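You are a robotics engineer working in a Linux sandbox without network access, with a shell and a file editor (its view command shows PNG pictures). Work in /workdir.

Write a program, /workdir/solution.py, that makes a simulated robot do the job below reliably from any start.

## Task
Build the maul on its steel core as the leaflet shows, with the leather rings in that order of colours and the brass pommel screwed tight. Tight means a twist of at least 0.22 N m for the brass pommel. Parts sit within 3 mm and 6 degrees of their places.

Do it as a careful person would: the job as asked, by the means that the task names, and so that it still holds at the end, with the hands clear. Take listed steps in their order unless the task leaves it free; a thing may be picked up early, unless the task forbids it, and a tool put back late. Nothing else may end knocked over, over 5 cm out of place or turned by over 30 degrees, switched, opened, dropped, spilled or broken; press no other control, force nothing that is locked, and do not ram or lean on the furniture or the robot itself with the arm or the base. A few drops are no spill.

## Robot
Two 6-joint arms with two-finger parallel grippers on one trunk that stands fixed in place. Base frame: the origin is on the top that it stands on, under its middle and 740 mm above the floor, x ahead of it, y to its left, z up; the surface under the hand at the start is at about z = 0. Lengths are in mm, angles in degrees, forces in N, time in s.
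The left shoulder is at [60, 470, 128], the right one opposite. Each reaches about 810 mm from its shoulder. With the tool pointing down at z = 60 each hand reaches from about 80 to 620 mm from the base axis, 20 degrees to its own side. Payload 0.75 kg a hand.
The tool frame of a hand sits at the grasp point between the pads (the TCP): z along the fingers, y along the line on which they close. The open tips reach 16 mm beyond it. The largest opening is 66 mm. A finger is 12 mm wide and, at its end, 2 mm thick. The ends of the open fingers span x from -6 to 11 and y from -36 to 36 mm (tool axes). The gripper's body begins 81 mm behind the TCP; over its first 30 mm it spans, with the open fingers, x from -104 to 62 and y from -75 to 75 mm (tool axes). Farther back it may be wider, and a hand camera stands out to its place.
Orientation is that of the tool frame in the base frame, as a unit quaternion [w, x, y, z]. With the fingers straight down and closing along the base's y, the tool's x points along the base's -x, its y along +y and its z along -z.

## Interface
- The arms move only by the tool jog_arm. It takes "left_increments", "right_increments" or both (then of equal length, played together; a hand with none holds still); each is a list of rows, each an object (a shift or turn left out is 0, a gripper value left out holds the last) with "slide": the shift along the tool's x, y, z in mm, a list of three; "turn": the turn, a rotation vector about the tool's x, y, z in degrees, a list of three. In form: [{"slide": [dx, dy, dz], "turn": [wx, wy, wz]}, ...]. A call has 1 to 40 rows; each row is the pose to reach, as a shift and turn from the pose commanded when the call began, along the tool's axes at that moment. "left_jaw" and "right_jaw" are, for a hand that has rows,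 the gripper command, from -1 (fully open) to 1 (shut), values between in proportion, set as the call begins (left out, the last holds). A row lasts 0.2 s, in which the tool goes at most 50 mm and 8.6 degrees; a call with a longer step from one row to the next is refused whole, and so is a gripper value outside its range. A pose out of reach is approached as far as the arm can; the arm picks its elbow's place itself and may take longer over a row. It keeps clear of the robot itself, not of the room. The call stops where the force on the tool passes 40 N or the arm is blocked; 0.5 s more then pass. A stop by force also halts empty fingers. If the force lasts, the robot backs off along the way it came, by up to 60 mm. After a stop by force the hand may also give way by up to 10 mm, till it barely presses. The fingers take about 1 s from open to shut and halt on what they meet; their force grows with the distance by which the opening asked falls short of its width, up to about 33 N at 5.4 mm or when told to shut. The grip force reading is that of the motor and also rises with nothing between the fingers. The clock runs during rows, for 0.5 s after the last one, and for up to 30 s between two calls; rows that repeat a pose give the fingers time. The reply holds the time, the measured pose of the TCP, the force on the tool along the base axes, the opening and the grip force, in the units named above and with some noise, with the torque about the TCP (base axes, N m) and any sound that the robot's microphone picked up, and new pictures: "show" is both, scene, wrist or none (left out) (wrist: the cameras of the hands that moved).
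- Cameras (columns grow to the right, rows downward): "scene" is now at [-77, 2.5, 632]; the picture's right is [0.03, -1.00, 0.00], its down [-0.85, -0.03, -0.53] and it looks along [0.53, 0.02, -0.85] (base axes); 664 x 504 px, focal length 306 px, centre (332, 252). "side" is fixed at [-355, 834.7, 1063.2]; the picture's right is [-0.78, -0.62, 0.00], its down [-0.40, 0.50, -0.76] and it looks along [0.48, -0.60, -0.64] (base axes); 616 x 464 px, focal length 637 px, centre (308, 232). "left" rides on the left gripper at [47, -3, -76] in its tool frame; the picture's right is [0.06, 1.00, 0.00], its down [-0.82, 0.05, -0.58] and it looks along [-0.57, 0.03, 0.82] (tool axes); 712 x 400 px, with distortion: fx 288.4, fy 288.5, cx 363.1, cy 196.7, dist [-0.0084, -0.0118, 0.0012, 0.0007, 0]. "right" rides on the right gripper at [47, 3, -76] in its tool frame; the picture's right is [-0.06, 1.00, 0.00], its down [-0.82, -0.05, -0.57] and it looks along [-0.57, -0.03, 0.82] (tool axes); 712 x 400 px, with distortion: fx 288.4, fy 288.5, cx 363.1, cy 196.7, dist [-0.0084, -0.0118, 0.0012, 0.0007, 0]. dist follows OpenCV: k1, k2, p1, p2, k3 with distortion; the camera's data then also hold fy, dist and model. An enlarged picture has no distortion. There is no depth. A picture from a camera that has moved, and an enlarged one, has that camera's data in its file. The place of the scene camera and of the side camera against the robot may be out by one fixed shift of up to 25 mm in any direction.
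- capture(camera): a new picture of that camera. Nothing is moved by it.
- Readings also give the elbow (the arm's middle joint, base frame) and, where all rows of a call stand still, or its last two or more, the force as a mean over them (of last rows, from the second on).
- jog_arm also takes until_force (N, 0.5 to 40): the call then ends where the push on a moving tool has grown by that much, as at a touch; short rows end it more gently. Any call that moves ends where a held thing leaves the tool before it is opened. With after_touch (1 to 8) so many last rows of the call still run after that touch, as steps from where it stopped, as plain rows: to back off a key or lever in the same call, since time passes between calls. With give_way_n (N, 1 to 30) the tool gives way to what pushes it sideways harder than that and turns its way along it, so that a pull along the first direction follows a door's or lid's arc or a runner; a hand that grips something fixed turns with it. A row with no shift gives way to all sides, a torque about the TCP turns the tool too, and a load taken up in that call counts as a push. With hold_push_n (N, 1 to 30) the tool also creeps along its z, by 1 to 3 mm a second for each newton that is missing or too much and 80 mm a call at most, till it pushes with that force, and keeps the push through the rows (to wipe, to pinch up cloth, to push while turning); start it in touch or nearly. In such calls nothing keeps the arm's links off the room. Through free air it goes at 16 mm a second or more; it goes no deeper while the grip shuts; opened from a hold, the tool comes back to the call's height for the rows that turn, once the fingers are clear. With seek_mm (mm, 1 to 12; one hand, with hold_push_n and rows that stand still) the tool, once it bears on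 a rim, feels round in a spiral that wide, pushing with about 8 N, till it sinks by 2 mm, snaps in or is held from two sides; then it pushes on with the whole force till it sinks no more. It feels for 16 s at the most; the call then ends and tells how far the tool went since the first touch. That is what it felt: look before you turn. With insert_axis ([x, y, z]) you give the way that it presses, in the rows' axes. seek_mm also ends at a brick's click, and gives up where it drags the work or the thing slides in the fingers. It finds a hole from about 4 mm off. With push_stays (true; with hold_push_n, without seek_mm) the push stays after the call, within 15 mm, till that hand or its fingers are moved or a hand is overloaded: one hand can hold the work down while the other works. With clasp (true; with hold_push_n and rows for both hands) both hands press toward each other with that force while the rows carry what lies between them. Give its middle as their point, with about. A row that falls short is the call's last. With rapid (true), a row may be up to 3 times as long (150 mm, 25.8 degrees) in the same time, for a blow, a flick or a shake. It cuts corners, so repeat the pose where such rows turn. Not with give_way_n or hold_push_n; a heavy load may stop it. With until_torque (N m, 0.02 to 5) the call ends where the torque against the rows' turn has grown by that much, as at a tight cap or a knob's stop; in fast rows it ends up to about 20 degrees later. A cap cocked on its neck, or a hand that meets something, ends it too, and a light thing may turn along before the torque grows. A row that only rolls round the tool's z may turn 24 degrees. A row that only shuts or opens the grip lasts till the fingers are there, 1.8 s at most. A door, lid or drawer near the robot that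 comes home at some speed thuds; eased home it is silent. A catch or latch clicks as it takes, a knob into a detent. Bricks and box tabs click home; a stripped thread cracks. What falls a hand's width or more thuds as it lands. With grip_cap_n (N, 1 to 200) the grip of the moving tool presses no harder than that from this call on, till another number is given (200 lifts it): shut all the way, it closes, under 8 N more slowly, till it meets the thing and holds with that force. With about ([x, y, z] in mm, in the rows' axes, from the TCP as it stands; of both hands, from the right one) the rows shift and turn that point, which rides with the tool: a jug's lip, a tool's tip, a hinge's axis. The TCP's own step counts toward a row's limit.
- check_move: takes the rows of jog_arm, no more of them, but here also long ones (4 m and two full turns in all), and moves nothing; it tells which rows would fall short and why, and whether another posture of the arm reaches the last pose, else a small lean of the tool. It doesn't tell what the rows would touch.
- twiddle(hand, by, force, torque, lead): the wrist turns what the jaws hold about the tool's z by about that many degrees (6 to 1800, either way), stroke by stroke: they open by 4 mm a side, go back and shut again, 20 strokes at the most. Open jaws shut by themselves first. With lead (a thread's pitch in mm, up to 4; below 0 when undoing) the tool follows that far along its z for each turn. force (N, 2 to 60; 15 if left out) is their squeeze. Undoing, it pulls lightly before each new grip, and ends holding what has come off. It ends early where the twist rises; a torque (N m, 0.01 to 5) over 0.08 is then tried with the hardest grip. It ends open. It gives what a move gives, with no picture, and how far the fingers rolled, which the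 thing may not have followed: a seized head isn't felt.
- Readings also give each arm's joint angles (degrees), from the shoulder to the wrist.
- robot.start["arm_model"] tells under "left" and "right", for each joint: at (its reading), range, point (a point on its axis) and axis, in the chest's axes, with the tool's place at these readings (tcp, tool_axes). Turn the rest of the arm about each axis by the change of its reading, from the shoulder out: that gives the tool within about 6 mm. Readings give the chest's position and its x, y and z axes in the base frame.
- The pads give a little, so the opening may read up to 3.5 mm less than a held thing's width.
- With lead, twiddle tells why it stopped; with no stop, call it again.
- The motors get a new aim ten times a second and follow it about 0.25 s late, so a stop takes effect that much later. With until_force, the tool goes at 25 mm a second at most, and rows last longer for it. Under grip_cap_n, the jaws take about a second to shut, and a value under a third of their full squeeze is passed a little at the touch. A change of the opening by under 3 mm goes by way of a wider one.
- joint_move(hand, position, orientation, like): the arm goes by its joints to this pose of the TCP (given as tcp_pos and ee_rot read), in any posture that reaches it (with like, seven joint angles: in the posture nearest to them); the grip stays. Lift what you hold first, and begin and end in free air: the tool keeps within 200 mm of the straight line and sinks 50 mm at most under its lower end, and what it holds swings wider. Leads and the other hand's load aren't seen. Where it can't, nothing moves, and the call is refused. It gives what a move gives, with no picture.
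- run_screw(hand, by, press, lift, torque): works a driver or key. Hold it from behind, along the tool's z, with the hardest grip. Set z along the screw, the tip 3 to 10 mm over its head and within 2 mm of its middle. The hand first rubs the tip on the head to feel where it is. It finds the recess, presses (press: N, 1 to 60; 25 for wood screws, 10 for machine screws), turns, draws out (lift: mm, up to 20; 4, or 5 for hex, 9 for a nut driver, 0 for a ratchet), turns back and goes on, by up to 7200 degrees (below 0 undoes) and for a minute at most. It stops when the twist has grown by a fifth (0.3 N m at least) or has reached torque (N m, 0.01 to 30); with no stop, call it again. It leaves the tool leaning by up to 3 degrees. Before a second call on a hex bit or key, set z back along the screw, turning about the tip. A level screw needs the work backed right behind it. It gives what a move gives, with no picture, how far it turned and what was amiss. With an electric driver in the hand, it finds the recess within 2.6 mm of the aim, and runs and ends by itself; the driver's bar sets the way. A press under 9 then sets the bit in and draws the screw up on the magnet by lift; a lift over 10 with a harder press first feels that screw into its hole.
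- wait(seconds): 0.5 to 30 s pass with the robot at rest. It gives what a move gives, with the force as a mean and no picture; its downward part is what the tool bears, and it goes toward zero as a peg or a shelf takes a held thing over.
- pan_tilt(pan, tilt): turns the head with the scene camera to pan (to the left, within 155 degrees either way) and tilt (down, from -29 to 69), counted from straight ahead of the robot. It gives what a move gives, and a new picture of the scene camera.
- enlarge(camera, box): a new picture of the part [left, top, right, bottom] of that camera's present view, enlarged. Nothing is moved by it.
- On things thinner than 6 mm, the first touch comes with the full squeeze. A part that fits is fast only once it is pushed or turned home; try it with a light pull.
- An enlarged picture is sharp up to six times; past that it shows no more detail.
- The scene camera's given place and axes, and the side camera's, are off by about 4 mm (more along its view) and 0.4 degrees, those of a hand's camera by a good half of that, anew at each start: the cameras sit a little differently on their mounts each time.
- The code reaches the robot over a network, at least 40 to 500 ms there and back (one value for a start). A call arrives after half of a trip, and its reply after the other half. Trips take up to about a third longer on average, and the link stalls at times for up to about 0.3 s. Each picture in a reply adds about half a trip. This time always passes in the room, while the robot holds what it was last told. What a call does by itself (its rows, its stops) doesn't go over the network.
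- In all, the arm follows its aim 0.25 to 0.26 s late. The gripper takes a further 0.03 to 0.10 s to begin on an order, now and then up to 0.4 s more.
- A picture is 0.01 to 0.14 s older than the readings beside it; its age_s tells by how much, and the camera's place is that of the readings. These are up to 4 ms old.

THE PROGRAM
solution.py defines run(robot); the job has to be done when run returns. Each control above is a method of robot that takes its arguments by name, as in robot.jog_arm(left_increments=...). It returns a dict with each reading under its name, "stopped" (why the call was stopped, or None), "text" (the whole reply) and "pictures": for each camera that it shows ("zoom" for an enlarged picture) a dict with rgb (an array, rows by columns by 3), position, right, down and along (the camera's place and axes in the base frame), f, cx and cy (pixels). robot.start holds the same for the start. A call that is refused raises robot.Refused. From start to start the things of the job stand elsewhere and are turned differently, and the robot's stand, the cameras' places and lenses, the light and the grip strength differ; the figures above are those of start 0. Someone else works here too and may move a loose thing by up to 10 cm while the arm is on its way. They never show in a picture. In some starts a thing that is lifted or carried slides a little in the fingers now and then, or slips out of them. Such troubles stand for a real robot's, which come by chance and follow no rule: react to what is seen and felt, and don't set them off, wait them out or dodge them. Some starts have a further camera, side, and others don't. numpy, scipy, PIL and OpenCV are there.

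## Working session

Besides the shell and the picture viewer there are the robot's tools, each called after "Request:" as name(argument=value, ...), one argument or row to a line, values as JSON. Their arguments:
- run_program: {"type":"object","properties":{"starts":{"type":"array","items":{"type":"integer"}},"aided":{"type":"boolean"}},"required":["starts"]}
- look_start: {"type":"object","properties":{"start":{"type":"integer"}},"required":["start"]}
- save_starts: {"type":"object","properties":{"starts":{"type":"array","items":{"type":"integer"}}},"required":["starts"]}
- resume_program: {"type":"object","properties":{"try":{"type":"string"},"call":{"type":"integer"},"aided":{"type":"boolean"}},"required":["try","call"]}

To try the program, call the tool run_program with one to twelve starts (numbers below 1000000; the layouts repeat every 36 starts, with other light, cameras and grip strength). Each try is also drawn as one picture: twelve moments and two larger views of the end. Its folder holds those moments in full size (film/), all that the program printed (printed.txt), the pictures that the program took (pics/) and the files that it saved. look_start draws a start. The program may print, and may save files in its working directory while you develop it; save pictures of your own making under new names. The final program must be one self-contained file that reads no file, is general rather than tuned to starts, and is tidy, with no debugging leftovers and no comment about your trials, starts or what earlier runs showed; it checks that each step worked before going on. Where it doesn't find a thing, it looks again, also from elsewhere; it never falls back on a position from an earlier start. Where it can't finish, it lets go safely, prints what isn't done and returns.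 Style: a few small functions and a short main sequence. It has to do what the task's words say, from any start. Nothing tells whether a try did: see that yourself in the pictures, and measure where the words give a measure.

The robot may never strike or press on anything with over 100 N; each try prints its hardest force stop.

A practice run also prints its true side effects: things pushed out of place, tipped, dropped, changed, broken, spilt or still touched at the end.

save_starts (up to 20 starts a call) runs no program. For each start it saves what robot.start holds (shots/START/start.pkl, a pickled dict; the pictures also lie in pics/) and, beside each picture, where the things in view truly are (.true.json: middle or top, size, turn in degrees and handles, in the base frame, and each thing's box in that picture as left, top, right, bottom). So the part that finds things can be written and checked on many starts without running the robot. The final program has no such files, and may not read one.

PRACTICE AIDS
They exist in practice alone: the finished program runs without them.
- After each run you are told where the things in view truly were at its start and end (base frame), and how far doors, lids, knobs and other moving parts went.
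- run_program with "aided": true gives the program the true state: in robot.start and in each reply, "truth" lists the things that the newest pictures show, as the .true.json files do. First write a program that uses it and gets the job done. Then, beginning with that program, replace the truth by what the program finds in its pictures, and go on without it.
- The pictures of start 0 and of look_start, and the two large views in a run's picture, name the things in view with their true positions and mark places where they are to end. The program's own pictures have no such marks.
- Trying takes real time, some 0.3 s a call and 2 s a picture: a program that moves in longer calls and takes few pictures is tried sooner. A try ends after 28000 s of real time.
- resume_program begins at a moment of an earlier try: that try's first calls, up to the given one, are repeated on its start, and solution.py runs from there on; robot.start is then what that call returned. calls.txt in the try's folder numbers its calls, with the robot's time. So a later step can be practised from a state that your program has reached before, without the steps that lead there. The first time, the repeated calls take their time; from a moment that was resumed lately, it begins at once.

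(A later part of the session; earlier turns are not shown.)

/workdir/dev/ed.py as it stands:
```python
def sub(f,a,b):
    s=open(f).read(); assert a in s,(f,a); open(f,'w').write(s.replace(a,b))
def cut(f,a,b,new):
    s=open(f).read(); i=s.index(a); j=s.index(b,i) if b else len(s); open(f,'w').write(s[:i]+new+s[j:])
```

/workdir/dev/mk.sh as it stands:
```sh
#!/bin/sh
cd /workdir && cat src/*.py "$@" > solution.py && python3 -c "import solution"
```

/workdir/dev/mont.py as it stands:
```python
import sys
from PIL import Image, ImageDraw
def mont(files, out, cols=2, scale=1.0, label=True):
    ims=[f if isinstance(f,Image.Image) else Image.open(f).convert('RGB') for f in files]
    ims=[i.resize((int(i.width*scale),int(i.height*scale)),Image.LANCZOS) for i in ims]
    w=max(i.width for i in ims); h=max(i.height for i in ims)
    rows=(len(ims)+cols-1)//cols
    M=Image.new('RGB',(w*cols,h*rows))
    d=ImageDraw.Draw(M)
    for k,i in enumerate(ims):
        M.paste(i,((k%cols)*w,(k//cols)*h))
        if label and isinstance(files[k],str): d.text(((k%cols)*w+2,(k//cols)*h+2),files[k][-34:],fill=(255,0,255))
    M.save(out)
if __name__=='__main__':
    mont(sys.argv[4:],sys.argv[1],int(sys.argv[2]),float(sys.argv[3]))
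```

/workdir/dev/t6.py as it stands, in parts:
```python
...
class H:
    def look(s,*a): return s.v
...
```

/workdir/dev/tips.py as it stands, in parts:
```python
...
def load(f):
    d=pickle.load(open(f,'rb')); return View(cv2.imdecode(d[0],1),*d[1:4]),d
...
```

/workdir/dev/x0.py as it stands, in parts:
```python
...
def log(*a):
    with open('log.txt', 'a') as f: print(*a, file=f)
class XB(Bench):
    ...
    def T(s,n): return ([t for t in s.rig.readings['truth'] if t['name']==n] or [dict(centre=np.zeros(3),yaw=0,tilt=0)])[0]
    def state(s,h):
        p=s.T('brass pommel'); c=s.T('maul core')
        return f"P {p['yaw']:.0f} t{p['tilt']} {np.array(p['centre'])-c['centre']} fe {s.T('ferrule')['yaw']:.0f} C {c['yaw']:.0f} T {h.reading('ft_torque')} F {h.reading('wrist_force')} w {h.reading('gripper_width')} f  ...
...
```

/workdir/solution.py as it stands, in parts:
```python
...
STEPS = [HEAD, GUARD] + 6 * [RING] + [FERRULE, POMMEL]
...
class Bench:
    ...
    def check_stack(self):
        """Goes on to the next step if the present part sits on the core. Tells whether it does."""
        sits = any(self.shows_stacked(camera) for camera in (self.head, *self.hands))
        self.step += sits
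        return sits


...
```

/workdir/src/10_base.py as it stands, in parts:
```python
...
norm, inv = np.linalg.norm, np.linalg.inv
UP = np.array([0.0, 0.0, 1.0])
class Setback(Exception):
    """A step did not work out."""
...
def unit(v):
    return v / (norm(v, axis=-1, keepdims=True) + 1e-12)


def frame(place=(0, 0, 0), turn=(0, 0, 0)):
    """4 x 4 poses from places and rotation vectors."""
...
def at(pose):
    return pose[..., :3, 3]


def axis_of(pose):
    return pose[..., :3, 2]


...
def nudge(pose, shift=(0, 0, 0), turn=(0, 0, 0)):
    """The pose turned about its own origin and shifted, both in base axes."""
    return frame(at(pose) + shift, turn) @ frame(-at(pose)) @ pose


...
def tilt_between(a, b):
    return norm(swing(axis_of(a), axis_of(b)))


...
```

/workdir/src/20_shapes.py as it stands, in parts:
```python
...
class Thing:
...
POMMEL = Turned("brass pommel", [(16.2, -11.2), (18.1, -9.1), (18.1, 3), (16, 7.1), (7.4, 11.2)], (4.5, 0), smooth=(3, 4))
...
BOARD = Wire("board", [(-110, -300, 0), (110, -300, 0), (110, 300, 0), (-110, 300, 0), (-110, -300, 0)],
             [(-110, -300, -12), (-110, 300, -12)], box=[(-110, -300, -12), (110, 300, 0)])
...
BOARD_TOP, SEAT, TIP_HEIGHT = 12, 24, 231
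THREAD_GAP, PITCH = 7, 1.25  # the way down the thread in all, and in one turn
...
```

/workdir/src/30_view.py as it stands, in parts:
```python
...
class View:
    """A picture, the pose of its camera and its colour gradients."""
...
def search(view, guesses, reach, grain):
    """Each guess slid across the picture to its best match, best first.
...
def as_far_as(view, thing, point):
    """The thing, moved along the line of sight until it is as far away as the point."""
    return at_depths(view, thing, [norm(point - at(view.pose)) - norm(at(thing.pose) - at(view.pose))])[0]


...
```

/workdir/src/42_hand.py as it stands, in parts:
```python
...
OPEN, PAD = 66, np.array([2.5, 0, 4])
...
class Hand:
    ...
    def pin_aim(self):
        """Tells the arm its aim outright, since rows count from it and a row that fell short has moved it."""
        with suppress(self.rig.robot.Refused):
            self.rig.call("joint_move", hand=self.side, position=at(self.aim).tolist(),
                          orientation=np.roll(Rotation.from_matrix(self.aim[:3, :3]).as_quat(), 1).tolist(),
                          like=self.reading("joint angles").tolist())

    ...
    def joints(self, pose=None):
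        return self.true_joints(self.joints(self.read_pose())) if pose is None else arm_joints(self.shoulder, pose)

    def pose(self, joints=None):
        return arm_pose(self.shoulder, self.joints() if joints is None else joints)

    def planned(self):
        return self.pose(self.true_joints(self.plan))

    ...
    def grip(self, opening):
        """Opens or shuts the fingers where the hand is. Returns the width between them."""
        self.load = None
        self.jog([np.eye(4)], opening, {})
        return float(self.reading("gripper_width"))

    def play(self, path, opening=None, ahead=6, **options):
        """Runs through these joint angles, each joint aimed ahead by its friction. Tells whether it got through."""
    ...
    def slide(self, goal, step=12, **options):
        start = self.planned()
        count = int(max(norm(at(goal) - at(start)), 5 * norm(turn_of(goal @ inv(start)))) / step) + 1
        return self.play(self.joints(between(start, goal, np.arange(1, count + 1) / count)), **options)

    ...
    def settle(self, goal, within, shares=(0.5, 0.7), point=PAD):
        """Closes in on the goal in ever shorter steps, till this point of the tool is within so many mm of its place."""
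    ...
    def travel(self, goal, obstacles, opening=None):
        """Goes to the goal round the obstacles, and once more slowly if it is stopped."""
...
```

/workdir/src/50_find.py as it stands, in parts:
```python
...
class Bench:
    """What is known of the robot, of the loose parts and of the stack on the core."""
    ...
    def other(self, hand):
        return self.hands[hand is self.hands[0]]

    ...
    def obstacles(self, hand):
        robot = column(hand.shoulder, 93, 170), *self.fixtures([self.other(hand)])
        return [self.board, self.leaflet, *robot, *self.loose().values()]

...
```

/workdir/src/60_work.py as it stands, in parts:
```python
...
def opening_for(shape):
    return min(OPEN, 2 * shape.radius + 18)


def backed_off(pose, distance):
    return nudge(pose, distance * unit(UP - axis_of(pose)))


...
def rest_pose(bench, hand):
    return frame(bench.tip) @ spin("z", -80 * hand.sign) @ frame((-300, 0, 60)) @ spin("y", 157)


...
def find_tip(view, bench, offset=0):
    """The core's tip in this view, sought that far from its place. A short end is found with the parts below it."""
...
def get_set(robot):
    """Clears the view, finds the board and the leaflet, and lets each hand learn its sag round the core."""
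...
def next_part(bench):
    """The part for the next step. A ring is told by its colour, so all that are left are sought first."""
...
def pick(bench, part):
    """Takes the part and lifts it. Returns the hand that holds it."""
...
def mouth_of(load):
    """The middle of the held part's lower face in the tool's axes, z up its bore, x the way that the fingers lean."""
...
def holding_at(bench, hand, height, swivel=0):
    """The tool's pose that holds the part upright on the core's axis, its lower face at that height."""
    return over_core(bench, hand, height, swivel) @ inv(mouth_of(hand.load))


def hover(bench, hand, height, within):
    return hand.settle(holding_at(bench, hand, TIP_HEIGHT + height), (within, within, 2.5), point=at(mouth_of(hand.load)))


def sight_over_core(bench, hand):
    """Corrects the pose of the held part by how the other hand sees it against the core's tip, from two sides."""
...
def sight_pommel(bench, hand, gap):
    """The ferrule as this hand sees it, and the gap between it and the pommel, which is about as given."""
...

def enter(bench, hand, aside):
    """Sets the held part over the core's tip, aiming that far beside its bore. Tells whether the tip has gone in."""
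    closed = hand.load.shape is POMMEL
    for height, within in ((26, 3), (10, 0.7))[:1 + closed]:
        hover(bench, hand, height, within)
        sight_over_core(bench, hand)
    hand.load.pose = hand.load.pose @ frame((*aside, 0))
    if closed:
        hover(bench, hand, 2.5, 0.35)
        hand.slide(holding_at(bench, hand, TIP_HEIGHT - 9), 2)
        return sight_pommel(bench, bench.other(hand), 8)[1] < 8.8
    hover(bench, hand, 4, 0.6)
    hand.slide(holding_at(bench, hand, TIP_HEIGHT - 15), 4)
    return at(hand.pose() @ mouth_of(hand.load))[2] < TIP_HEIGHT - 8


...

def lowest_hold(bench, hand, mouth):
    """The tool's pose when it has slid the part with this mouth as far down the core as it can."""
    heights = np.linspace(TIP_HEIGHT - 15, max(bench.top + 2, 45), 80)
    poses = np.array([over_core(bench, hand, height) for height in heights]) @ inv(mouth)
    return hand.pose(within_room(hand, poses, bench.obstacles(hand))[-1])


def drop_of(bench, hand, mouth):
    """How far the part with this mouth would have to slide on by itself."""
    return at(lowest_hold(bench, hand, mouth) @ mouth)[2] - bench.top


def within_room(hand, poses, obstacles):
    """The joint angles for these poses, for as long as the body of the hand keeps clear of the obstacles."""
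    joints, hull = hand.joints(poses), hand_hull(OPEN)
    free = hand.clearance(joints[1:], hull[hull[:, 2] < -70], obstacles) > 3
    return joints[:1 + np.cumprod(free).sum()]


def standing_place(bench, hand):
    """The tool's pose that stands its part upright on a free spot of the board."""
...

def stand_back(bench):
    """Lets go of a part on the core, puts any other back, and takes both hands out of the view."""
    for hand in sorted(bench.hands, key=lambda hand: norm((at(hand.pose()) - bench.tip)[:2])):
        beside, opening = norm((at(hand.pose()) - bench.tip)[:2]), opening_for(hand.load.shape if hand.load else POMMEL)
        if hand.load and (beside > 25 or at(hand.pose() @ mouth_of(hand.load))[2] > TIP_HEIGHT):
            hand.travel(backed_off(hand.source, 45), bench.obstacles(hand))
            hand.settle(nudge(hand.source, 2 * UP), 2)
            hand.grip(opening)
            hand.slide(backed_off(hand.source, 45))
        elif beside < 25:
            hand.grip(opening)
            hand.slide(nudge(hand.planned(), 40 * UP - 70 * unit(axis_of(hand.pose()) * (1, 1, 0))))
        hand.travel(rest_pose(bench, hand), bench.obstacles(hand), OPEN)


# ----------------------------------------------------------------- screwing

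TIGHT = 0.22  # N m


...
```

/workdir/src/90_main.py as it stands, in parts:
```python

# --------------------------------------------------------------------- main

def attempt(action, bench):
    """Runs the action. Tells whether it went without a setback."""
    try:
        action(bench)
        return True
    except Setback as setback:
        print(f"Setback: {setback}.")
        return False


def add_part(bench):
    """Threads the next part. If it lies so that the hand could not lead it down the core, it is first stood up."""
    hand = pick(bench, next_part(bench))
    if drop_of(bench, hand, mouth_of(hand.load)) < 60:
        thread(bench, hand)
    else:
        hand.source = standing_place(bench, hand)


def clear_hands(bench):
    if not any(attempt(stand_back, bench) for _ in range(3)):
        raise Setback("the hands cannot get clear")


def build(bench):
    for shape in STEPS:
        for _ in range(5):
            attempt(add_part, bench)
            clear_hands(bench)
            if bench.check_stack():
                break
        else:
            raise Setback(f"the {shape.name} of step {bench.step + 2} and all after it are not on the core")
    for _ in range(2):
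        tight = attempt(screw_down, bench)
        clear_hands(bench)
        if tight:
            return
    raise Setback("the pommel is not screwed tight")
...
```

```bash
cd /workdir && for d in runs/038_start17 runs/038_start8 runs/034_start17; do grep -B6 -A6 "slipped" $d/log.txt | cut -c1-330 | head -24; echo; done
```

```text
 111  243.7   settle left True [ 0.4 -4.8  0.6] 1.2
 112  243.7      d064 sight_part<pick left brass guard 0.80 exp [189.3  -3.6  15.2] off [ 0.1 -0.4  0.2] 0.6 true [189.  -4.  15.] tilt 23 core tilt 0 0.3s
 112  243.7   learn_sag left [-70.  23.  97. -16.  47.  89.] [ 1.  -0.2 -0.5 -2.   1.4 -0.2]
 117  252.3   settle left True [ 0.9 -0.1  1.4] 0.5
 118  254.3   grip left 0 43.2 33.2
 119  257.1    STOP stopped in row 4 (left hand): the held thing left the tool; the commanded pose is now the measured one ['left']
 119  257.1   SETBACK in pick the brass guard slipped out of the fingers
 120  262.8   travel OFF right [ 0.4 -4.  11.5] 1.3
 120  262.8   stand_back ok
 121  262.8      d065 shows_stacked<<genexpr> scene brass guard 0.16 exp [310.4  56.  101. ] off [ 12.4   8.2 -25.4] 0.1 true [188.   1.  15.] tilt 23 core tilt 0 0.3s
 122  262.8      d066 shows_stacked<<genexpr> left brass guard 0.13 exp [310.4  56.  101. ] off [  7.5 -14.6 -19.3] 0.1 true [188.   1.  15.] tilt 23 core tilt 0 0.2s
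 123  262.8      d067 shows_stacked<<genexpr> right brass guard 0.16 exp [310.4  56.  101. ] off [-0.2 -8.4  3. ] 0.1 true [188.   1.  15.] tilt 23 core tilt 0 0.2s
 123  262.8   check_stack False 1 core tilt 0

  83  184.7   settle left True [ 2.2 -3.3  0.9] 0.9
  84  184.7      d058 sight_part<pick left brass guard 0.82 exp [210.5 -72.1   7. ] off [ 0.1  0.1 -0.2] 0.2 true [210. -72.   7.] tilt 0 core tilt 0 0.2s
  84  184.7   learn_sag left [-79.  28.  95.  24.  27. -37.] [ 0.1  0.5 -0.6  0.9  0.7  0.1]
  87  189.5   settle left True [0.6 0.1 0.4] 0.3
  88  191.4   grip left 0 43.2 32.6
  89  193.7    STOP stopped in row 4 (left hand): the held thing left the tool; the commanded pose is now the measured one ['left']
  89  193.7   SETBACK in pick the brass guard slipped out of the fingers
  90  198.2   travel OFF right [ 1.4 -5.6  9.4] 1.2
  90  198.2   stand_back ok
  91  198.2      d059 shows_stacked<<genexpr> scene brass guard 0.15 exp [360.7   5.  101. ] off [-0.8 -5.  -4. ] 0.1 true [206. -66.   7.] tilt 0 core tilt 0 0.4s
  92  198.2      d060 shows_stacked<<genexpr> left brass guard 0.18 exp [360.7   5.  101. ] off [  6.3 -12.6 -15.5] 0.1 true [206. -66.   7.] tilt 0 core tilt 0 0.2s
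  93  198.2      d061 shows_stacked<<genexpr> right brass guard 0.15 exp [360.7   5.  101. ] off [-0.7 -5.6  0.5] 0.2 true [206. -66.   7.] tilt 0 core tilt 0 0.2s
  93  198.2   check_stack False 1 core tilt 0

 378  734.9   grip right 0 35.1 33.3
 380  736.6      d094 sight_part<check_load right brass pommel 0.18 exp [324.2 -44.8  66.5] off [-9.3 11.8  4.5] 5.0 true [322. -40.  23.] tilt 0 core tilt 0 0.2s
 380  736.6      d095 sight_part<check_load right brass pommel 0.24 exp [324.2 -44.8  66.5] off [-10.2  10.2   2. ] 22.0 true [322. -40.  23.] tilt 0 core tilt 0 0.2s
 380  736.6   SETBACK in check_load the brass pommel has shifted in the fingers
 380  736.6   SETBACK in pick the brass pommel has shifted in the fingers
 381  738.7    STOP stopped in row 1 (right hand): the held thing left the tool; the commanded pose is now the measured one ['right']
 381  738.7   SETBACK in settle the brass pommel slipped out of the fingers
 381  738.7   SETBACK in stand_back the brass pommel slipped out of the fingers
 382  742.1   stand_back ok
 383  742.1      d096 shows_stacked<<genexpr> scene brass pommel 0.53 exp [310.5  56.2 231.2] off [ 20.8   3.  -38.2] 0.2 true [322. -40.  23.] tilt 0 core tilt 0 0.3s
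 383  742.1   check_stack True 10 core tilt 0
 385  746.3      d097 sight_part<reach_round_pommel left brass pommel 0.24 exp [310.5  56.2 237.2] off [  3.4 -10.3   1.7] 2.8 true [322. -40.  23.] tilt 0 core tilt 0 0.2s
 385  746.3      d098 sight_part<reach_round_pommel left brass pommel 0.25 exp [310.5  56.2 237.2] off [  3.5 -10.3   1.6] 3.4 true [322. -40.  23.] tilt 0 core tilt 0 0.2s
 385  746.3   SETBACK in screw_down the pommel does not show on the core
```

```bash
cd /workdir && python3 - <<'E'
exec(open('dev/ed.py').read())
cut('src/60_work.py', 'def enter', 'def lowest_hold', '''def start_pommel(bench, hand):
    """Rubs the held pommel on the core's tip till it sinks, and turns it into its thread. Tells whether it has sunk."""
    hand.slide(holding_at(bench, hand, TIP_HEIGHT - 9), 2)
    inward, outward = (within_room(hand, holding_at(bench, hand, TIP_HEIGHT - 7, swivels), [bench.leaflet])
                       for swivels in (np.arange(0, -46, -5), np.arange(0, 16, 5)))
    for rubs in range(3):
        if rubs:
            hand.play([*inward, *inward[::-1], *outward])
        if sight_pommel(bench, bench.other(hand), THREAD_GAP + 1)[1] < THREAD_GAP + 1.3:
            hand.play(inward)
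            return True
    return False


def enter(bench, hand, aside):
    """Sets the held part over the core's tip, aiming that far beside its bore. Tells whether the tip has gone in."""
    closed = hand.load.shape is POMMEL
    for height, within in ((26, 3), (10, 0.7))[:1 + closed]:
        hover(bench, hand, height, within)
        sight_over_core(bench, hand)
    hand.load.pose = hand.load.pose @ frame((*aside, 0))
    if closed:
        hover(bench, hand, 2.5, 0.35)
        return start_pommel(bench, hand)
    hover(bench, hand, 4, 0.6)
    hand.slide(holding_at(bench, hand, TIP_HEIGHT - 15), 4)
    return at(hand.pose() @ mouth_of(hand.load))[2] < TIP_HEIGHT - 8


def thread(bench, hand):
    """Slides the held part down the core as far as the hand has room, or starts the pommel on its thread, and lets go."""
    hand.travel(holding_at(bench, hand, TIP_HEIGHT + 45), bench.obstacles(hand))
    for aside in (0, 0), (0, 0), (1, 0), (-1, 0), (0, 1), (0, -1):
        if enter(bench, hand, aside):
            break
        hand.slide(holding_at(bench, hand, TIP_HEIGHT + 42), 6)
    else:
        raise Setback(f"the {hand.load.shape.name} does not go onto the core")
    if hand.load.shape is not POMMEL:
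        hand.settle(lowest_hold(bench, hand, mouth_of(hand.load)), (3, 3, 7), (0.4, 0.6, 0.85))
    hand.grip(opening_for(hand.load.shape))


''')
cut('src/60_work.py', 'def stand_back', '# ----------------------------------------------------------------- screwing', '''def stand_back(bench):
    """Puts down what a hand still holds, and takes both hands out of the view."""
    for hand in sorted(bench.hands, key=lambda hand: norm((at(hand.pose()) - bench.tip)[:2])):
        at_core = norm((at(hand.pose()) - bench.tip)[:2]) < 25
        if hand.load:
            if at_core:
                hand.slide(holding_at(bench, hand, TIP_HEIGHT + 42), 6)
            hand.travel(backed_off(hand.source, 45), bench.obstacles(hand))
            hand.settle(nudge(hand.source, 2 * UP), 2)
            hand.grip(opening_for(hand.load.shape))
            hand.slide(backed_off(hand.source, 45))
        elif at_core:
            if not hand.opening:
                hand.grip(opening_for(POMMEL))
            hand.slide(nudge(hand.planned(), 40 * UP - 70 * unit(axis_of(hand.pose()) * (1, 1, 0))))
        hand.travel(rest_pose(bench, hand), bench.obstacles(hand), OPEN)


''')
E
dev/mk.sh dev/logw.py; cat dev/x0.py dev/x1.py; cat dev/tips2.py; ls dev
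```

```text
np.set_printoptions(precision=2, suppress=True, linewidth=220)
def log(*a):
    with open('log.txt', 'a') as f: print(*a, file=f)
class XB(Bench):
    def __init__(s, robot, xy):
        pics={c:robot.capture(camera=c)['pictures'][c] for c in('scene','left','right')}
        robot.start=dict(robot.start,**robot.wait(seconds=.5)); robot.start['pictures']=pics
        robot.start.setdefault('arm_model',{s:{'point':[0,[60,470*k,0]]} for s,k in(('left',1),('right',-1))})
        s.rig=Rig(robot); s.hands=[Hand(s.rig,k) for k in('left','right')]; s.step=10; s.finds=[]
        s.board=Thing(BOARD,frame((*xy,12))); s.leaflet=Thing(LEAFLET,frame((900,0,0))); s.head=Head(s.rig)
    def loose(s): return {}
    def T(s,n): return ([t for t in s.rig.readings['truth'] if t['name']==n] or [dict(centre=np.zeros(3),yaw=0,tilt=0)])[0]
    def state(s,h):
        p=s.T('brass pommel'); c=s.T('maul core')
        return f"P {p['yaw']:.0f} t{p['tilt']} {np.array(p['centre'])-c['centre']} fe {s.T('ferrule')['yaw']:.0f} C {c['yaw']:.0f} T {h.reading('ft_torque')} F {h.reading('wrist_force')} w {h.reading('gripper_width')} f {h.reading('finger_force')} {(h.stopped or '')[:20]}"
def setup5(robot):
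    b=XB(robot,(359.5,-46.4)); h=b.hands[1]; h.lens_fix=frame((-3,-.9,-.8))
    h.sags=[tuple(map(np.array,e)) for e in [([55,3,99,0,29,1.],[2,1.3,-.4,-4,-1.4,-2.1]),([70,18,78,-50,70,82.],[1.7,.8,-.4,-5,-2.1,-1.5]),([39,18,77,49,71,-81.],[2.1,1.3,-.2,-4.4,-.7,-1])]]
    h.pin_aim(); return b,h
V=dict(lean=50,deep=0,high=8,x=PAD[0])
def round_pommel(bench, hand, gap, swivel):
    return over_core(bench, hand, height_of(9) + gap + V['high'], swivel) @ spin("y", 180-V['lean']) @ frame((-V['x'], 0, V['deep']))
def one(b,h,a0,a1,pace=3,**k):
    h.slide(round_pommel(b,h,0,a0)); h.take_stock(); h.settle(round_pommel(b,h,0,a0),1.5,())
    w=h.grip(0); swivel_to(b,h,0,a1,pace,**k); p=b.T('brass pommel')
    s=f"{p['yaw']:.0f}/{h.reading('ft_torque')[2]:.2f}/w{w}>{h.reading('gripper_width')}"+(f"/t{p['tilt']}" if p['tilt'] else '')+('/S' if h.stopped else '')
    h.grip(54); return s
def yaw(b): return (b.T('brass pommel')['yaw']+300)%360-300
def trial(b,h,n=3,pace=3,sweep=30,**v):
    V.update(dict(lean=50,deep=0,high=8,x=PAD[0]),**v)
    out=[yaw(b)]+[one(b,h,sweep/2,-sweep/2,pace) for k in range(n)]
    log(v,pace,*out,'fe',b.T('ferrule')['yaw'],h.joints().round())
    for k in range(4):
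        d=min(-75-yaw(b),40)
        if d>5: one(b,h,-d/2,d/2+3,pace)
def stroke(b,h,gap,sweep,_f=stroke):
    r=_f(b,h,gap,sweep); log('  stroke',round(gap,1),sweep,r,b.state(h)[:48]); return r
def run(robot):
    b,h=setup5(robot); V.update(lean=45,deep=-8,high=9)
    for k in range(2): swivel_to(b,h,0,-55); log(one(b,h,-55,60,7.5))
    stand_back(b)
    log(attempt(screw_down,b))
    for v in (dict(deep=-8),dict(deep=-4),dict(deep=-12),dict(high=12),dict(high=6)):
        V.update(lean=45,deep=-8,high=9); swivel_to(b,h,0,-20); one(b,h,-20,10)
        V.update(v); swivel_to(b,h,0,65); y=yaw(b); log(v,y,one(b,h,65,-55,7.5),one(b,h,-30,-55))
exec(open('/workdir/dev/tips.py').read())
class B: pass
def mkb(d):
    b=B(); b.tip=at(d[5]); c=[t for t in d[10] if t['name']=='maul core']
    n=d[11] if len(d)>11 else sum(norm(np.subtract(t['centre'],c[0]['centre'])[:2])<6 and 40<t['centre'][2]<225 for t in d[10] if t['name']!='maul core')
    b.top=height_of(n); b.stack=[Thing(STEPS[k],frame((*b.tip[:2],height_of(k)+STEPS[k].half))) for k in range(n)]; return b
if sys.argv[0].endswith('tips2.py'):
    ims=[]; lo,hi=map(int,sys.argv[2:4])
    for n,v,d in itertools.islice(views(sys.argv[1],'tip'),lo,hi):
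        t=find_tip(v,mkb(d),max(d[7],20)); ims.append(label(strip(v,t.pose),n.replace('/',' ')+f' {t.score:.2f}'))
    mont(ims,'/workdir/tmp/m.png',17)
a1.py
a2.py
a3.py
aid.py
dv.py
e1.py
e2.py
e3.py
e4.py
e5.py
e6.py
e7.py
e8.py
e9.py
ed.py
fake.py
geom.py
kin0.py
lib0.py
logw.py
mk.sh
mont.py
p1.py
p2.py
prof.py
q1.py
q2.py
q3.py
q4.py
s1.py
s2.py
s3.py
s4.py
s5.py
s6.py
s7.py
s8.py
show.py
show2.py
sv.py
t1.py
t2.py
t3.py
t5.py
t6.py
tb.py
tips.py
tips2.py
tw.py
vis0.py
x0.py
x1.py
```

```bash
cd /workdir && cat > dev/t7.py <<'E'
"find_tip with piles: new against saved"
exec(open('/workdir/dev/dv.py').read())
for d in sorted(glob.glob(f'/workdir/runs/{sys.argv[2]}*'))[int(sys.argv[1])::2]:
    out=[]
    for f in sorted(glob.glob(d+'/v*.pkl'))[70:]:
        D=pickle.load(open(f,'rb'))
        if not(D[9].startswith('find_tip') and D[11]>=8): continue
        v=View(cv2.imdecode(D[0],1),*D[1:4]); b=Bench.__new__(Bench); b.board=Thing(BOARD,frame((*at(D[5])[:2],12))); b.step=D[11]
        t=find_tip(v,b); old=as_far_as(v,Thing(0,D[6]),b.tip)
        out.append(f'{D[11]}:{t.score:.2f} d{norm(at(t.pose)-at(old.pose)):.1f} t{tilt_between(t.pose,np.eye(4)):.1f}/{tilt_between(old.pose,np.eye(4)):.1f}')
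        if len(out)>5: break
    print(d[-10:],' | '.join(out),flush=True)
E
(python3 dev/t7.py 0 038 & python3 dev/t7.py 1 038; wait)
cat > dev/mkx.py <<'E'
"writes the state of a logged try, up to a call, for a resumed experiment"
import sys,re
d,n=sys.argv[1],int(sys.argv[2]); S=[];L={}
v=lambda s:[float(x) for x in s.split()]
for l in open(d+'/log.txt'):
    if int(l[:4])>n: break
    if m:=re.search(r'learn_sag (\w+) \[(.*?)\] \[(.*?)\]',l): S.append((m[1],v(m[2]),v(m[3])))
    if m:=re.search(r'find_fingers (\w+) True \[(.*?)\]',l): L[m[1]]=v(m[2])
    if m:=re.search(r'get_set \[(.*?)\]',l): xy=v(m[1])[:2]
print(f'''
def setup(robot):
    b=XB(robot,{xy})
    for h in b.hands:
        h.lens_fix=frame({L}[h.side])
        for s,j,g in {S}:
            if s==h.side: h.sags=[e for e in h.sags if norm(e[0]-j)>18]+[(np.array(j),np.array(g))]
        h.pin_aim()
    return b
''')
E
python3 dev/mkx.py runs/038_start8 395 > dev/xs.py
cat > dev/x2.py <<'E'
def sight_pommel(b,h,gap,_f=sight_pommel):
    r=_f(b,h,gap); log('    gap',round(r[1],1),b.state(b.other(h))[:110], b.T('maul core').get('tilt')); return r
def run(robot):
    b=setup(robot); b.step=9; h=b.hands[1]; h.opening=0
    h.look(at(h.pose()),50); h.load=Thing(POMMEL,inv(h.pose())@frame(b.T('brass pommel')['centre']))
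    for k in range(12):
        aside=(1.2 if k<6 else 2)*np.array([np.cos(k*1.1),np.sin(k*1.1)])
        try: r=enter(b,h,aside)
        except Setback as e: r=None; log(e)
        log(k,aside,r)
        if r:
            h.play(h.joints(holding_at(b,h,TIP_HEIGHT-7,np.arange(-45,16,5))))
        h.slide(holding_at(b,h,TIP_HEIGHT+42),6)
        b.hands[0].look(b.tip,100); log('  lifted',b.state(h)[:60],b.T('maul core')['centre'],b.T('maul core')['tilt'])
        if b.T('maul core')['centre'][2]>124: break
E
dev/mk.sh dev/x0.py dev/xs.py dev/x2.py; sed -n 388,398p runs/038_start8/calls.txt | cut -c1-150
```

```text
38_start11 8:0.61 d0.0 t0.9/0.9 | 8:0.53 d0.2 t1.1/1.1 | 9:0.63 d0.2 t0.3/3.0 | 9:0.58 d1.0 t0.4/0.4 | 9:0.57 d0.2 t0.6/1.1 | 9:0.60 d0.1 t0.5/2.5
38_start10 8:0.61 d0.1 t1.4/1.4 | 8:0.55 d0.0 t1.1/1.1 | 9:0.53 d0.8 t2.8/3.3 | 9:0.56 d0.0 t1.2/1.2 | 9:0.54 d0.8 t0.4/0.5 | 9:0.51 d0.6 t0.2/2.3
38_start14 8:0.67 d0.1 t3.0/3.0 | 8:0.57 d0.0 t1.0/1.0 | 9:0.56 d0.2 t0.2/3.9 | 9:0.62 d0.3 t1.5/2.9 | 9:0.59 d0.1 t1.4/1.5 | 9:0.61 d0.1 t1.2/2.2
38_start15 8:0.71 d0.0 t0.4/0.4 | 8:0.57 d0.1 t1.9/1.9 | 9:0.67 d0.1 t0.4/0.9 | 9:0.56 d0.3 t1.0/3.2 | 9:0.56 d0.4 t0.2/4.1 | 9:0.68 d0.1 t0.9/0.8
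38_start16 8:0.66 d0.1 t1.6/1.6 | 8:0.61 d0.1 t1.4/1.4 | 9:0.62 d0.5 t1.4/2.1 | 9:0.60 d0.4 t0.9/1.2 | 9:0.59 d0.4 t0.8/1.2 | 9:0.67 d0.1 t1.6/1.6
38_start17 8:0.61 d0.1 t2.3/2.3 | 8:0.59 d0.2 t0.5/0.5 | 9:0.61 d0.2 t1.1/1.2 | 9:0.55 d0.1 t2.0/3.2 | 9:0.56 d0.2 t0.5/0.5 | 9:0.62 d0.5 t1.0/1.1
038_start2 8:0.69 d0.0 t1.2/1.2 | 8:0.55 d0.1 t0.7/0.7 | 9:0.68 d0.2 t2.0/1.9 | 9:0.62 d0.3 t0.2/0.2 | 9:0.62 d0.1 t1.1/1.4 | 9:0.65 d0.2 t0.8/1.7
38_start19 8:0.65 d0.1 t0.5/0.5 | 8:0.55 d0.0 t1.6/1.6 | 9:0.64 d0.4 t1.6/3.4 | 9:0.65 d0.3 t0.9/2.9 | 9:0.59 d0.1 t1.3/1.3 | 9:0.69 d0.1 t1.8/2.1
38_start41 8:0.60 d0.0 t2.4/2.4 | 8:0.53 d0.0 t1.5/1.5 | 9:0.69 d0.3 t0.6/0.8 | 9:0.64 d0.3 t0.3/3.5 | 9:0.62 d0.5 t0.6/0.6 | 9:0.69 d0.3 t0.7/0.8
38_start39 8:0.63 d0.1 t1.6/1.6 | 8:0.53 d0.4 t0.2/0.2 | 9:0.64 d0.1 t1.9/1.9 | 9:0.58 d0.0 t1.1/2.1 | 9:0.56 d1.2 t0.2/2.1 | 9:0.65 d0.3 t1.9/2.0
038_start8 8:0.54 d0.4 t1.5/1.5 | 8:0.51 d0.2 t0.8/0.8 | 9:0.70 d0.1 t2.0/2.5 | 9:0.63 d0.0 t0.5/1.2 | 9:0.62 d0.2 t0.6/1.3 | 9:0.65 d0.2 t2.2/2.3
038_start7 8:0.67 d0.1 t0.8/0.8 | 8:0.55 d1.1 t1.2/1.2 | 9:0.70 d0.1 t1.6/1.8 | 9:0.68 d0.5 t0.5/0.3 | 9:0.65 d0.1 t1.2/1.0 | 9:0.64 d0.1 t0.7/1.8
388 723.2 s jog_arm
389 723.4 s enlarge
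390 729.6 s jog_arm
391 731.0 s jog_arm
392 733.6 s jog_arm
393 733.9 s enlarge
394 740.4 s jog_arm
395 740.6 s enlarge
396 743.0 s jog_arm
397 744.4 s jog_arm
398 745.8 s jog_arm
```

Request:
resume_program(
  try="038_start8",
  call=395,
  aided=true,
)

```text
start 8: the program ran to its end; ended at 1343 s after 302 calls; force stops 0; side effects: maul pommel is still touched; picture: runs/039_start8/film.png
truly, at the start (base frame, mm): maul head middle [386.0, 263.0, 47.0], turned 47.0 degrees; brass guard middle [210.0, -72.0, 7.0], turned 105.0 degrees; leather grip ring middle [350.0, -78.0, 21.0], turned 119.0 degrees; leather grip ring middle [479.0, -81.0, 16.0], turned -36.0 degrees; leather grip ring middle [210.0, -185.0, 9.0], turned -115.0 degrees; leather grip ring middle [461.0, 199.0, 21.0], turned 76.0 degrees; leather grip ring middle [275.0, -77.0, 21.0], turned 50.0 degrees; leather grip ring middle [341.0, 180.0, 21.0], turned -168.0 degrees; ferrule middle [245.0, 110.0, 14.0], turned -119.0 degrees; brass pommel middle [359.0, -159.0, 23.0], turned 142.0 degrees; maul core middle [360.0, 5.0, 122.0], turned -90.0 degrees; maul kit board middle [360.0, 5.0, 12.0], turned -90.0 degrees; leaflet middle [597.0, 352.0, 133.0], turned -88.0 degrees; polishing cloth middle [354.0, 483.0, 15.0], its own corners [[396.0, 429.0, 1.0], [434.0, 554.0, 1.0], [428.0, 555.0, 1.0], [255.0, 512.0, 1.0]], 36% lying open
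truly, at the end (base frame, mm): maul head middle [360.0, 5.0, 59.0], turned -2.0 degrees; brass guard middle [360.0, 5.0, 101.0], turned 141.0 degrees; leather grip ring middle [360.0, 6.0, 116.0], turned 145.0 degrees; leather grip ring middle [360.0, 6.0, 133.0], turned 10.0 degrees; leather grip ring middle [360.0, 6.0, 150.0], turned 17.0 degrees; leather grip ring middle [360.0, 6.0, 167.0], turned 6.0 degrees; leather grip ring middle [361.0, 6.0, 184.0], turned 49.0 degrees; leather grip ring middle [361.0, 6.0, 201.0], turned -22.0 degrees; ferrule middle [361.0, 6.0, 215.0], turned -22.0 degrees; brass pommel middle [358.0, 6.0, 284.0], turned -90.0 degrees; maul core middle [360.0, 6.0, 122.0], turned -90.0 degrees; maul kit board middle [360.0, 5.0, 12.0], turned -90.0 degrees; polishing cloth middle [354.0, 483.0, 15.0], its own corners [[396.0, 429.0, 1.0], [434.0, 554.0, 1.0], [428.0, 555.0, 1.0], [255.0, 512.0, 1.0]], 36% lying open; leaflet middle [597.0, 352.0, 133.0], turned -88.0 degrees
```

```bash
cd /workdir; cat runs/039_start8/log.txt | cut -c1-150
```

```text
    gap 7.1 P 18 t0 [  0.   0. 117.] fe -20 C -89 T [-0.44  0.35  0.02] F [12.  16.6  9.8] w 34.8 f 33.0  0
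0 [1.2 0. ] True
  lifted P 18 t0 [ -2.  -1. 162.] fe -21 C -90 T [ 0.35 -0.11  0.05]  [360.0, 5.0, 122.0] 0
    gap 10.7 P 18 t2 [  0.   0. 120.] fe -21 C -90 T [-0.29  0.27  0.04] F [ 8.9 12.  13.9] w 34.8 f 32.7  1
    gap 7.1 P -19 t0 [  0.   0. 117.] fe -19 C -88 T [ 0.19 -0.27 -0.5 ] F [-13.3 -15.9 -10.9] w 36.5 f 33.1  0
1 [0.54 1.07] True
  lifted P -33 t0 [  0.  -1. 167.] fe -21 C -90 T [ 0.38 -0.12  0.02] [360.0, 5.0, 122.0] 0
    gap 10.3 P -34 t1 [  2.  -2. 120.] fe -21 C -90 T [-0.38  0.12 -0.01] F [ 7.9 13.4 14.1] w 36.2 f 33.3  0
    gap 7.0 P -73 t0 [  0.   0. 117.] fe -19 C -88 T [ 0.09 -0.45 -0.15] F [-13.  -16.  -12.1] w 35.1 f 33.1  0
2 [-0.71  0.97] True
  lifted P -90 t0 [  1.  -1. 168.] fe -20 C -89 T [ 0.37 -0.06  0.03] [360.0, 5.0, 122.0] 0
    gap 6.9 P -89 t0 [  0.   0. 117.] fe -20 C -89 T [-0.15 -0.01  0.08] F [ 6.7 10.3  7.3] w 34.8 f 33.3  0
3 [-1.18 -0.19] True
  lifted P -90 t0 [  0.  -1. 169.] fe -21 C -90 T [ 0.37 -0.07  0.05] [360.0, 5.0, 122.0] 0
    gap 7.1 P -91 t0 [  0.   0. 117.] fe -21 C -90 T [-0.23 -0.08 -0.06] F [-2.1 -0.3  1.1] w 34.8 f 33.0  0
4 [-0.37 -1.14] True
  lifted P -91 t0 [  0.  -1. 167.] fe -21 C -90 T [0.12 0.05 0.02] F  [360.0, 5.0, 122.0] 0
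    gap 11.0 P -90 t1 [ -1.   2. 120.] fe -21 C -90 T [-0.33  0.2  -0.04] F [ 7.5 10.2 10.9] w 34.8 f 33.3  1
    gap 11.7 P -75 t1 [ -3.   0. 121.] fe -21 C -90 T [ 0.12 -0.23 -0.09] F [ -9.1 -10.8  -6.2] w 34.8 f 33.1  0
    gap 11.6 P -75 t1 [ -5.  -1. 120.] fe -21 C -90 T [ 0.18 -0.28 -0.1 ] F [-11.8 -14.9  -8.6] w 34.8 f 33.2  0
5 [ 0.85 -0.85] False
  lifted P -91 t1 [ -3.  -1. 168.] fe -21 C -90 T [ 0.35 -0.12  0.04] [360.0, 6.0, 122.0] 0
    gap 10.9 P -89 t1 [ -2.  -1. 120.] fe -21 C -90 T [-0.27  0.3   0.05] F [10.6 15.9  7.7] w 34.8 f 33.0  0
    gap 10.9 P -75 t0 [ -4.  -3. 120.] fe -21 C -90 T [ 0.22 -0.33 -0.15] F [-11.4 -12.   -6.1] w 34.8 f 33.1  0
    gap 10.8 P -75 t0 [ -3.  -4. 120.] fe -21 C -90 T [ 0.19 -0.29 -0.11] F [-11.3 -13.3  -5.6] w 34.8 f 32.8  0
6 [1.9  0.62] False
  lifted P -90 t0 [ -3.  -3. 163.] fe -21 C -90 T [ 0.29 -0.06  0.01] [360.0, 6.0, 122.0] 0
    gap 10.4 P -90 t2 [  0.  -3. 120.] fe -21 C -90 T [-0.35  0.13  0.  ] F [10.1 16.5  7.4] w 34.8 f 32.9  0
    gap 10.4 P -75 t2 [  0.  -3. 120.] fe -21 C -90 T [ 0.24 -0.31 -0.16] F [-10.5  -9.7  -4.4] w 34.8 f 33.4  1
    gap 10.3 P -75 t2 [ -1.  -4. 120.] fe -21 C -90 T [ 0.24 -0.3  -0.16] F [-10.4 -10.6  -3.8] w 34.8 f 32.7  0
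7 [0.31 1.98] False
  lifted P -90 t1 [  0.  -4. 161.] fe -21 C -90 T [ 0.32 -0.11  0.05] [360.0, 5.0, 122.0] 0
    gap 10.1 P -89 t2 [  2.  -3. 120.] fe -21 C -90 T [-0.3   0.32  0.05] F [10.3 13.4  9.9] w 34.8 f 32.8  0
    gap 10.4 P -75 t2 [  1.  -2. 120.] fe -21 C -90 T [ 0.23 -0.32 -0.14] F [-10.1 -11.6  -3.2] w 34.8 f 33.1  0
    gap 10.6 P -75 t2 [  1.  -1. 120.] fe -21 C -90 T [ 0.24 -0.29 -0.14] F [-10.  -10.4  -3.2] w 34.8 f 33.0  0
8 [-1.62  1.17] False
  lifted P -90 t1 [  1.  -3. 162.] fe -21 C -90 T [ 0.4  -0.13  0.03] [360.0, 5.0, 122.0] 0
    gap 6.9 P -89 t0 [  1.   0. 117.] fe -21 C -90 T [-0.42  0.25 -0.03] F [-0.8 -0.6  6.2] w 34.8 f 32.6  0
9 [-1.78 -0.92] True
  lifted P -89 t1 [  1.   1. 160.] fe -21 C -90 T [ 0.35 -0.08  0.03] [360.0, 5.0, 122.0] 0
    gap 11.4 P -90 t2 [ -1.   2. 120.] fe -21 C -90 T [-0.36  0.21  0.04] F [ 7.8 13.8 11.7] w 34.8 f 32.9  0
    gap 7.7 P -75 t1 [ -1.   0. 117.] fe -21 C -90 T [ 0.21 -0.31 -0.15] F [-10.9 -12.9  -7. ] w 34.8 f 33.6  0
10 [ 0.01 -2.  ] True
  lifted P -90 t1 [  1.   2. 159.] fe -21 C -90 T [ 0.35 -0.1   0.02] [360.0, 5.0, 122.0] 0
    gap 11.4 P -90 t1 [ -2.   1. 120.] fe -21 C -90 T [-0.09 -0.12 -0.01] F [0.3 0.5 3.7] w 34.8 f 33.1  0
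    gap 13.1 P -75 t1 [ -4.  -1. 122.] fe -21 C -90 T [ 0.17 -0.27 -0.11] F [-12.4 -12.7  -8.9] w 34.8 f 33.5  0
    gap 12.9 P -75 t1 [ -4.  -1. 122.] fe -22 C -90 T [ 0.19 -0.3  -0.13] F [-11.8 -13.6  -9.1] w 34.8 f 33.0  0
11 [ 1.79 -0.9 ] False
  lifted P -90 t1 [ -2.   0. 162.] fe -22 C -90 T [ 0.41 -0.13  0.02] [360.0, 6.0, 122.0] 0
```

```bash
cd /workdir && python3 - <<'E'
exec(open('dev/ed.py').read())
sub('src/60_work.py', """    for rubs in range(3):
        if rubs:
""", """    for rub in (False, True):
        if rub:
""")
sub('src/60_work.py', '''"""Rubs the held pommel on the core's tip till it sinks, and turns it into its thread. Tells whether it has sunk."""''',
 '''"""Sets the pommel on the tip, with a rub if need be. Tells whether it sinks; if so, it is turned into its thread."""''')
open('src/90_main.py','w').write('''

# --------------------------------------------------------------------- main

def attempt(action, bench):
    """Runs the action. Tells whether it went without a setback."""
    try:
        action(bench)
        return True
    except (Setback, bench.head.rig.robot.Refused) as setback:
        print(f"Setback: {setback}.")
        return False


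def add_part(bench):
    """Threads the next part. If it lies so that the hand could not lead it down the core, it is first stood up."""
    hand = pick(bench, next_part(bench))
    if drop_of(bench, hand, mouth_of(hand.load)) < 60:
        thread(bench, hand)
    else:
        hand.source = standing_place(bench, hand)


def clear_hands(bench):
    """Empties the hands and takes them away. A part that cannot go back where it lay is stood on a free spot."""
    for _ in range(3):
        if attempt(stand_back, bench):
            return
        for hand in bench.hands:
            if hand.load:
                hand.source = standing_place(bench, hand)
    raise Setback("the hands cannot get clear")


def stack_parts(bench):
    for shape in STEPS:
        for _ in range(5):
            attempt(add_part, bench)
            clear_hands(bench)
            if bench.check_stack():
                break
        else:
            raise Setback(f"the {shape.name} cannot be got onto the core")


def tighten(bench):
    for _ in range(3):
        tight = attempt(screw_down, bench)
        clear_hands(bench)
        if tight:
            return
    raise Setback("the pommel cannot be screwed tight")


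def run(robot):
    bench = None
    try:
        bench = get_set(robot)
        stack_parts(bench)
        tighten(bench)
        print("The maul is built.")
    except (Setback, robot.Refused) as setback:
        left = [f"fit the {shape.name}" for shape in STEPS[bench.step if bench else 0:]]
        print(f"Stopped: {setback}. Still to do: {', '.join([*left, 'screw the pommel tight'])}.")
''')
E
dev/mk.sh; awk 'length>120' solution.py | wc -l; awk 'length>120 {print FILENAME": "FNR": "$0}' src/*.py
```

```text
24
src/20_shapes.py: 100: POMMEL = Turned("brass pommel", [(16.2, -11.2), (18.1, -9.1), (18.1, 3), (16, 7.1), (7.4, 11.2)], (4.5, 0), smooth=(3, 4))
src/30_view.py: 41:             hull = cv2.convexHull(np.clip(self.pixels(carry(thing.pose, thing.shape.corners)), -1e4, 1e4).astype(np.int32))
src/30_view.py: 75:     maps = np.array([np.pad(view.contrast(grid, np.array([np.cos(a), np.sin(a)]), 2 * view.light), 2 * span + 1) for a in angles])
src/30_view.py: 104:     """The thing moved until its outline lies on the edges in the view, which are at first sought within so many pixels."""
src/42_hand.py: 198:         """Closes in on the goal in ever shorter steps, till this point of the tool is within so many mm of its place."""
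src/50_find.py: 6: DRAWN_AT = [(-80, 208), (0, 226), (80, 226), (160, 226), (-160, 139), (-80, 139), (0, 137), (80, 137), (160, 142), (-160, 53)]
src/50_find.py: 24:     guesses = [guess for pose in nudge(thing.pose, turn=tilts) for guess in at_depths(view, replace(thing, pose=pose), depths)]
src/50_find.py: 46:     poses = [frame((x, y, BOARD_TOP), turn * UP) for x, y, turn in grid(range(210, 491, 40), range(-240, 241, 60), range(-12, 13, 4))]
src/50_find.py: 51:     seen = best(fit(view, match, (20, 20, 3), 0.1, 4) for match in search(view, at_depths(view, foot, range(-20, 21, 5)), 35, 1))
src/50_find.py: 73:     inks, paper = (np.array([mid_tone(view.colours(carry(leaflet.pose, patch + (x - aside, y, 0)))) for x, y in DRAWN_AT])
src/50_find.py: 101:     found = [at_rest(view, fit(view, at_rest(view, match, board), 3, 20, shape.radius / 2), board) for match in matches[:8]]
src/50_find.py: 114:         self.board, self.corner = board, board.pose @ frame(BOARD.box[1] + (margin, margin, 0)) @ spin("z", -90) @ spin("x", 180)
src/50_find.py: 118:         super().__init__(cv2.GaussianBlur(view.colours(places), (0, 0), 0.6), self.corner @ frame(eye), -eye[2] / 2, eye[:2] / 2)
src/50_find.py: 119:         self.shown = (sample(np.ones(view.rgb.shape[:2]), view.pixels(places))[..., 0] > 0.99) & ~self.covered(hiding, 3)
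src/50_find.py: 186:         merits = np.array([self.merit(find, step) for step in steps for find in self.finds]).reshape(len(steps), len(self.finds))
src/50_find.py: 210:             _, strength, _, pixel = cv2.minMaxLoc(cv2.GaussianBlur(unexplained, (0, 0), 5, borderType=cv2.BORDER_CONSTANT))
src/60_work.py: 94:             tip = best(find_tip(view, bench, offset) for offset in grid((-30, 0, 30), (-30, 0)) @ (view.pose[:3, 0], UP))
src/60_work.py: 119:     for lean, hand, flip in itertools.product((LEAN, 45, 25, 50, 55, 15, 65, 75), bench.hands, (0, 180)[:1 + shape.either_way]):
src/60_work.py: 202:     return hand.settle(holding_at(bench, hand, TIP_HEIGHT + height), (within, within, 2.5), point=at(mouth_of(hand.load)))
src/60_work.py: 245:     """Sets the pommel on the tip, with a rub if need be. Tells whether it sinks; if so, it is turned into its thread."""
src/60_work.py: 274:     """Slides the held part down the core as far as the hand has room, or starts the pommel on its thread, and lets go."""
src/60_work.py: 308:     choices, hull, obstacles = grid((-60, 0, 60), range(-250, 251, 25), range(0, 360, 30)), hand.hull(), bench.obstacles(hand)
src/60_work.py: 314:     return poses[np.argmax(np.minimum(room, 20) - norm(at(poses) - at(hand.pose()), axis=1) / 15 - abs(joints[0, :, 3]) / 10)]
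src/60_work.py: 366:     """Sets the open fingers round the pommel and learns the sag along their stroke. Returns the gap under the pommel."""
```

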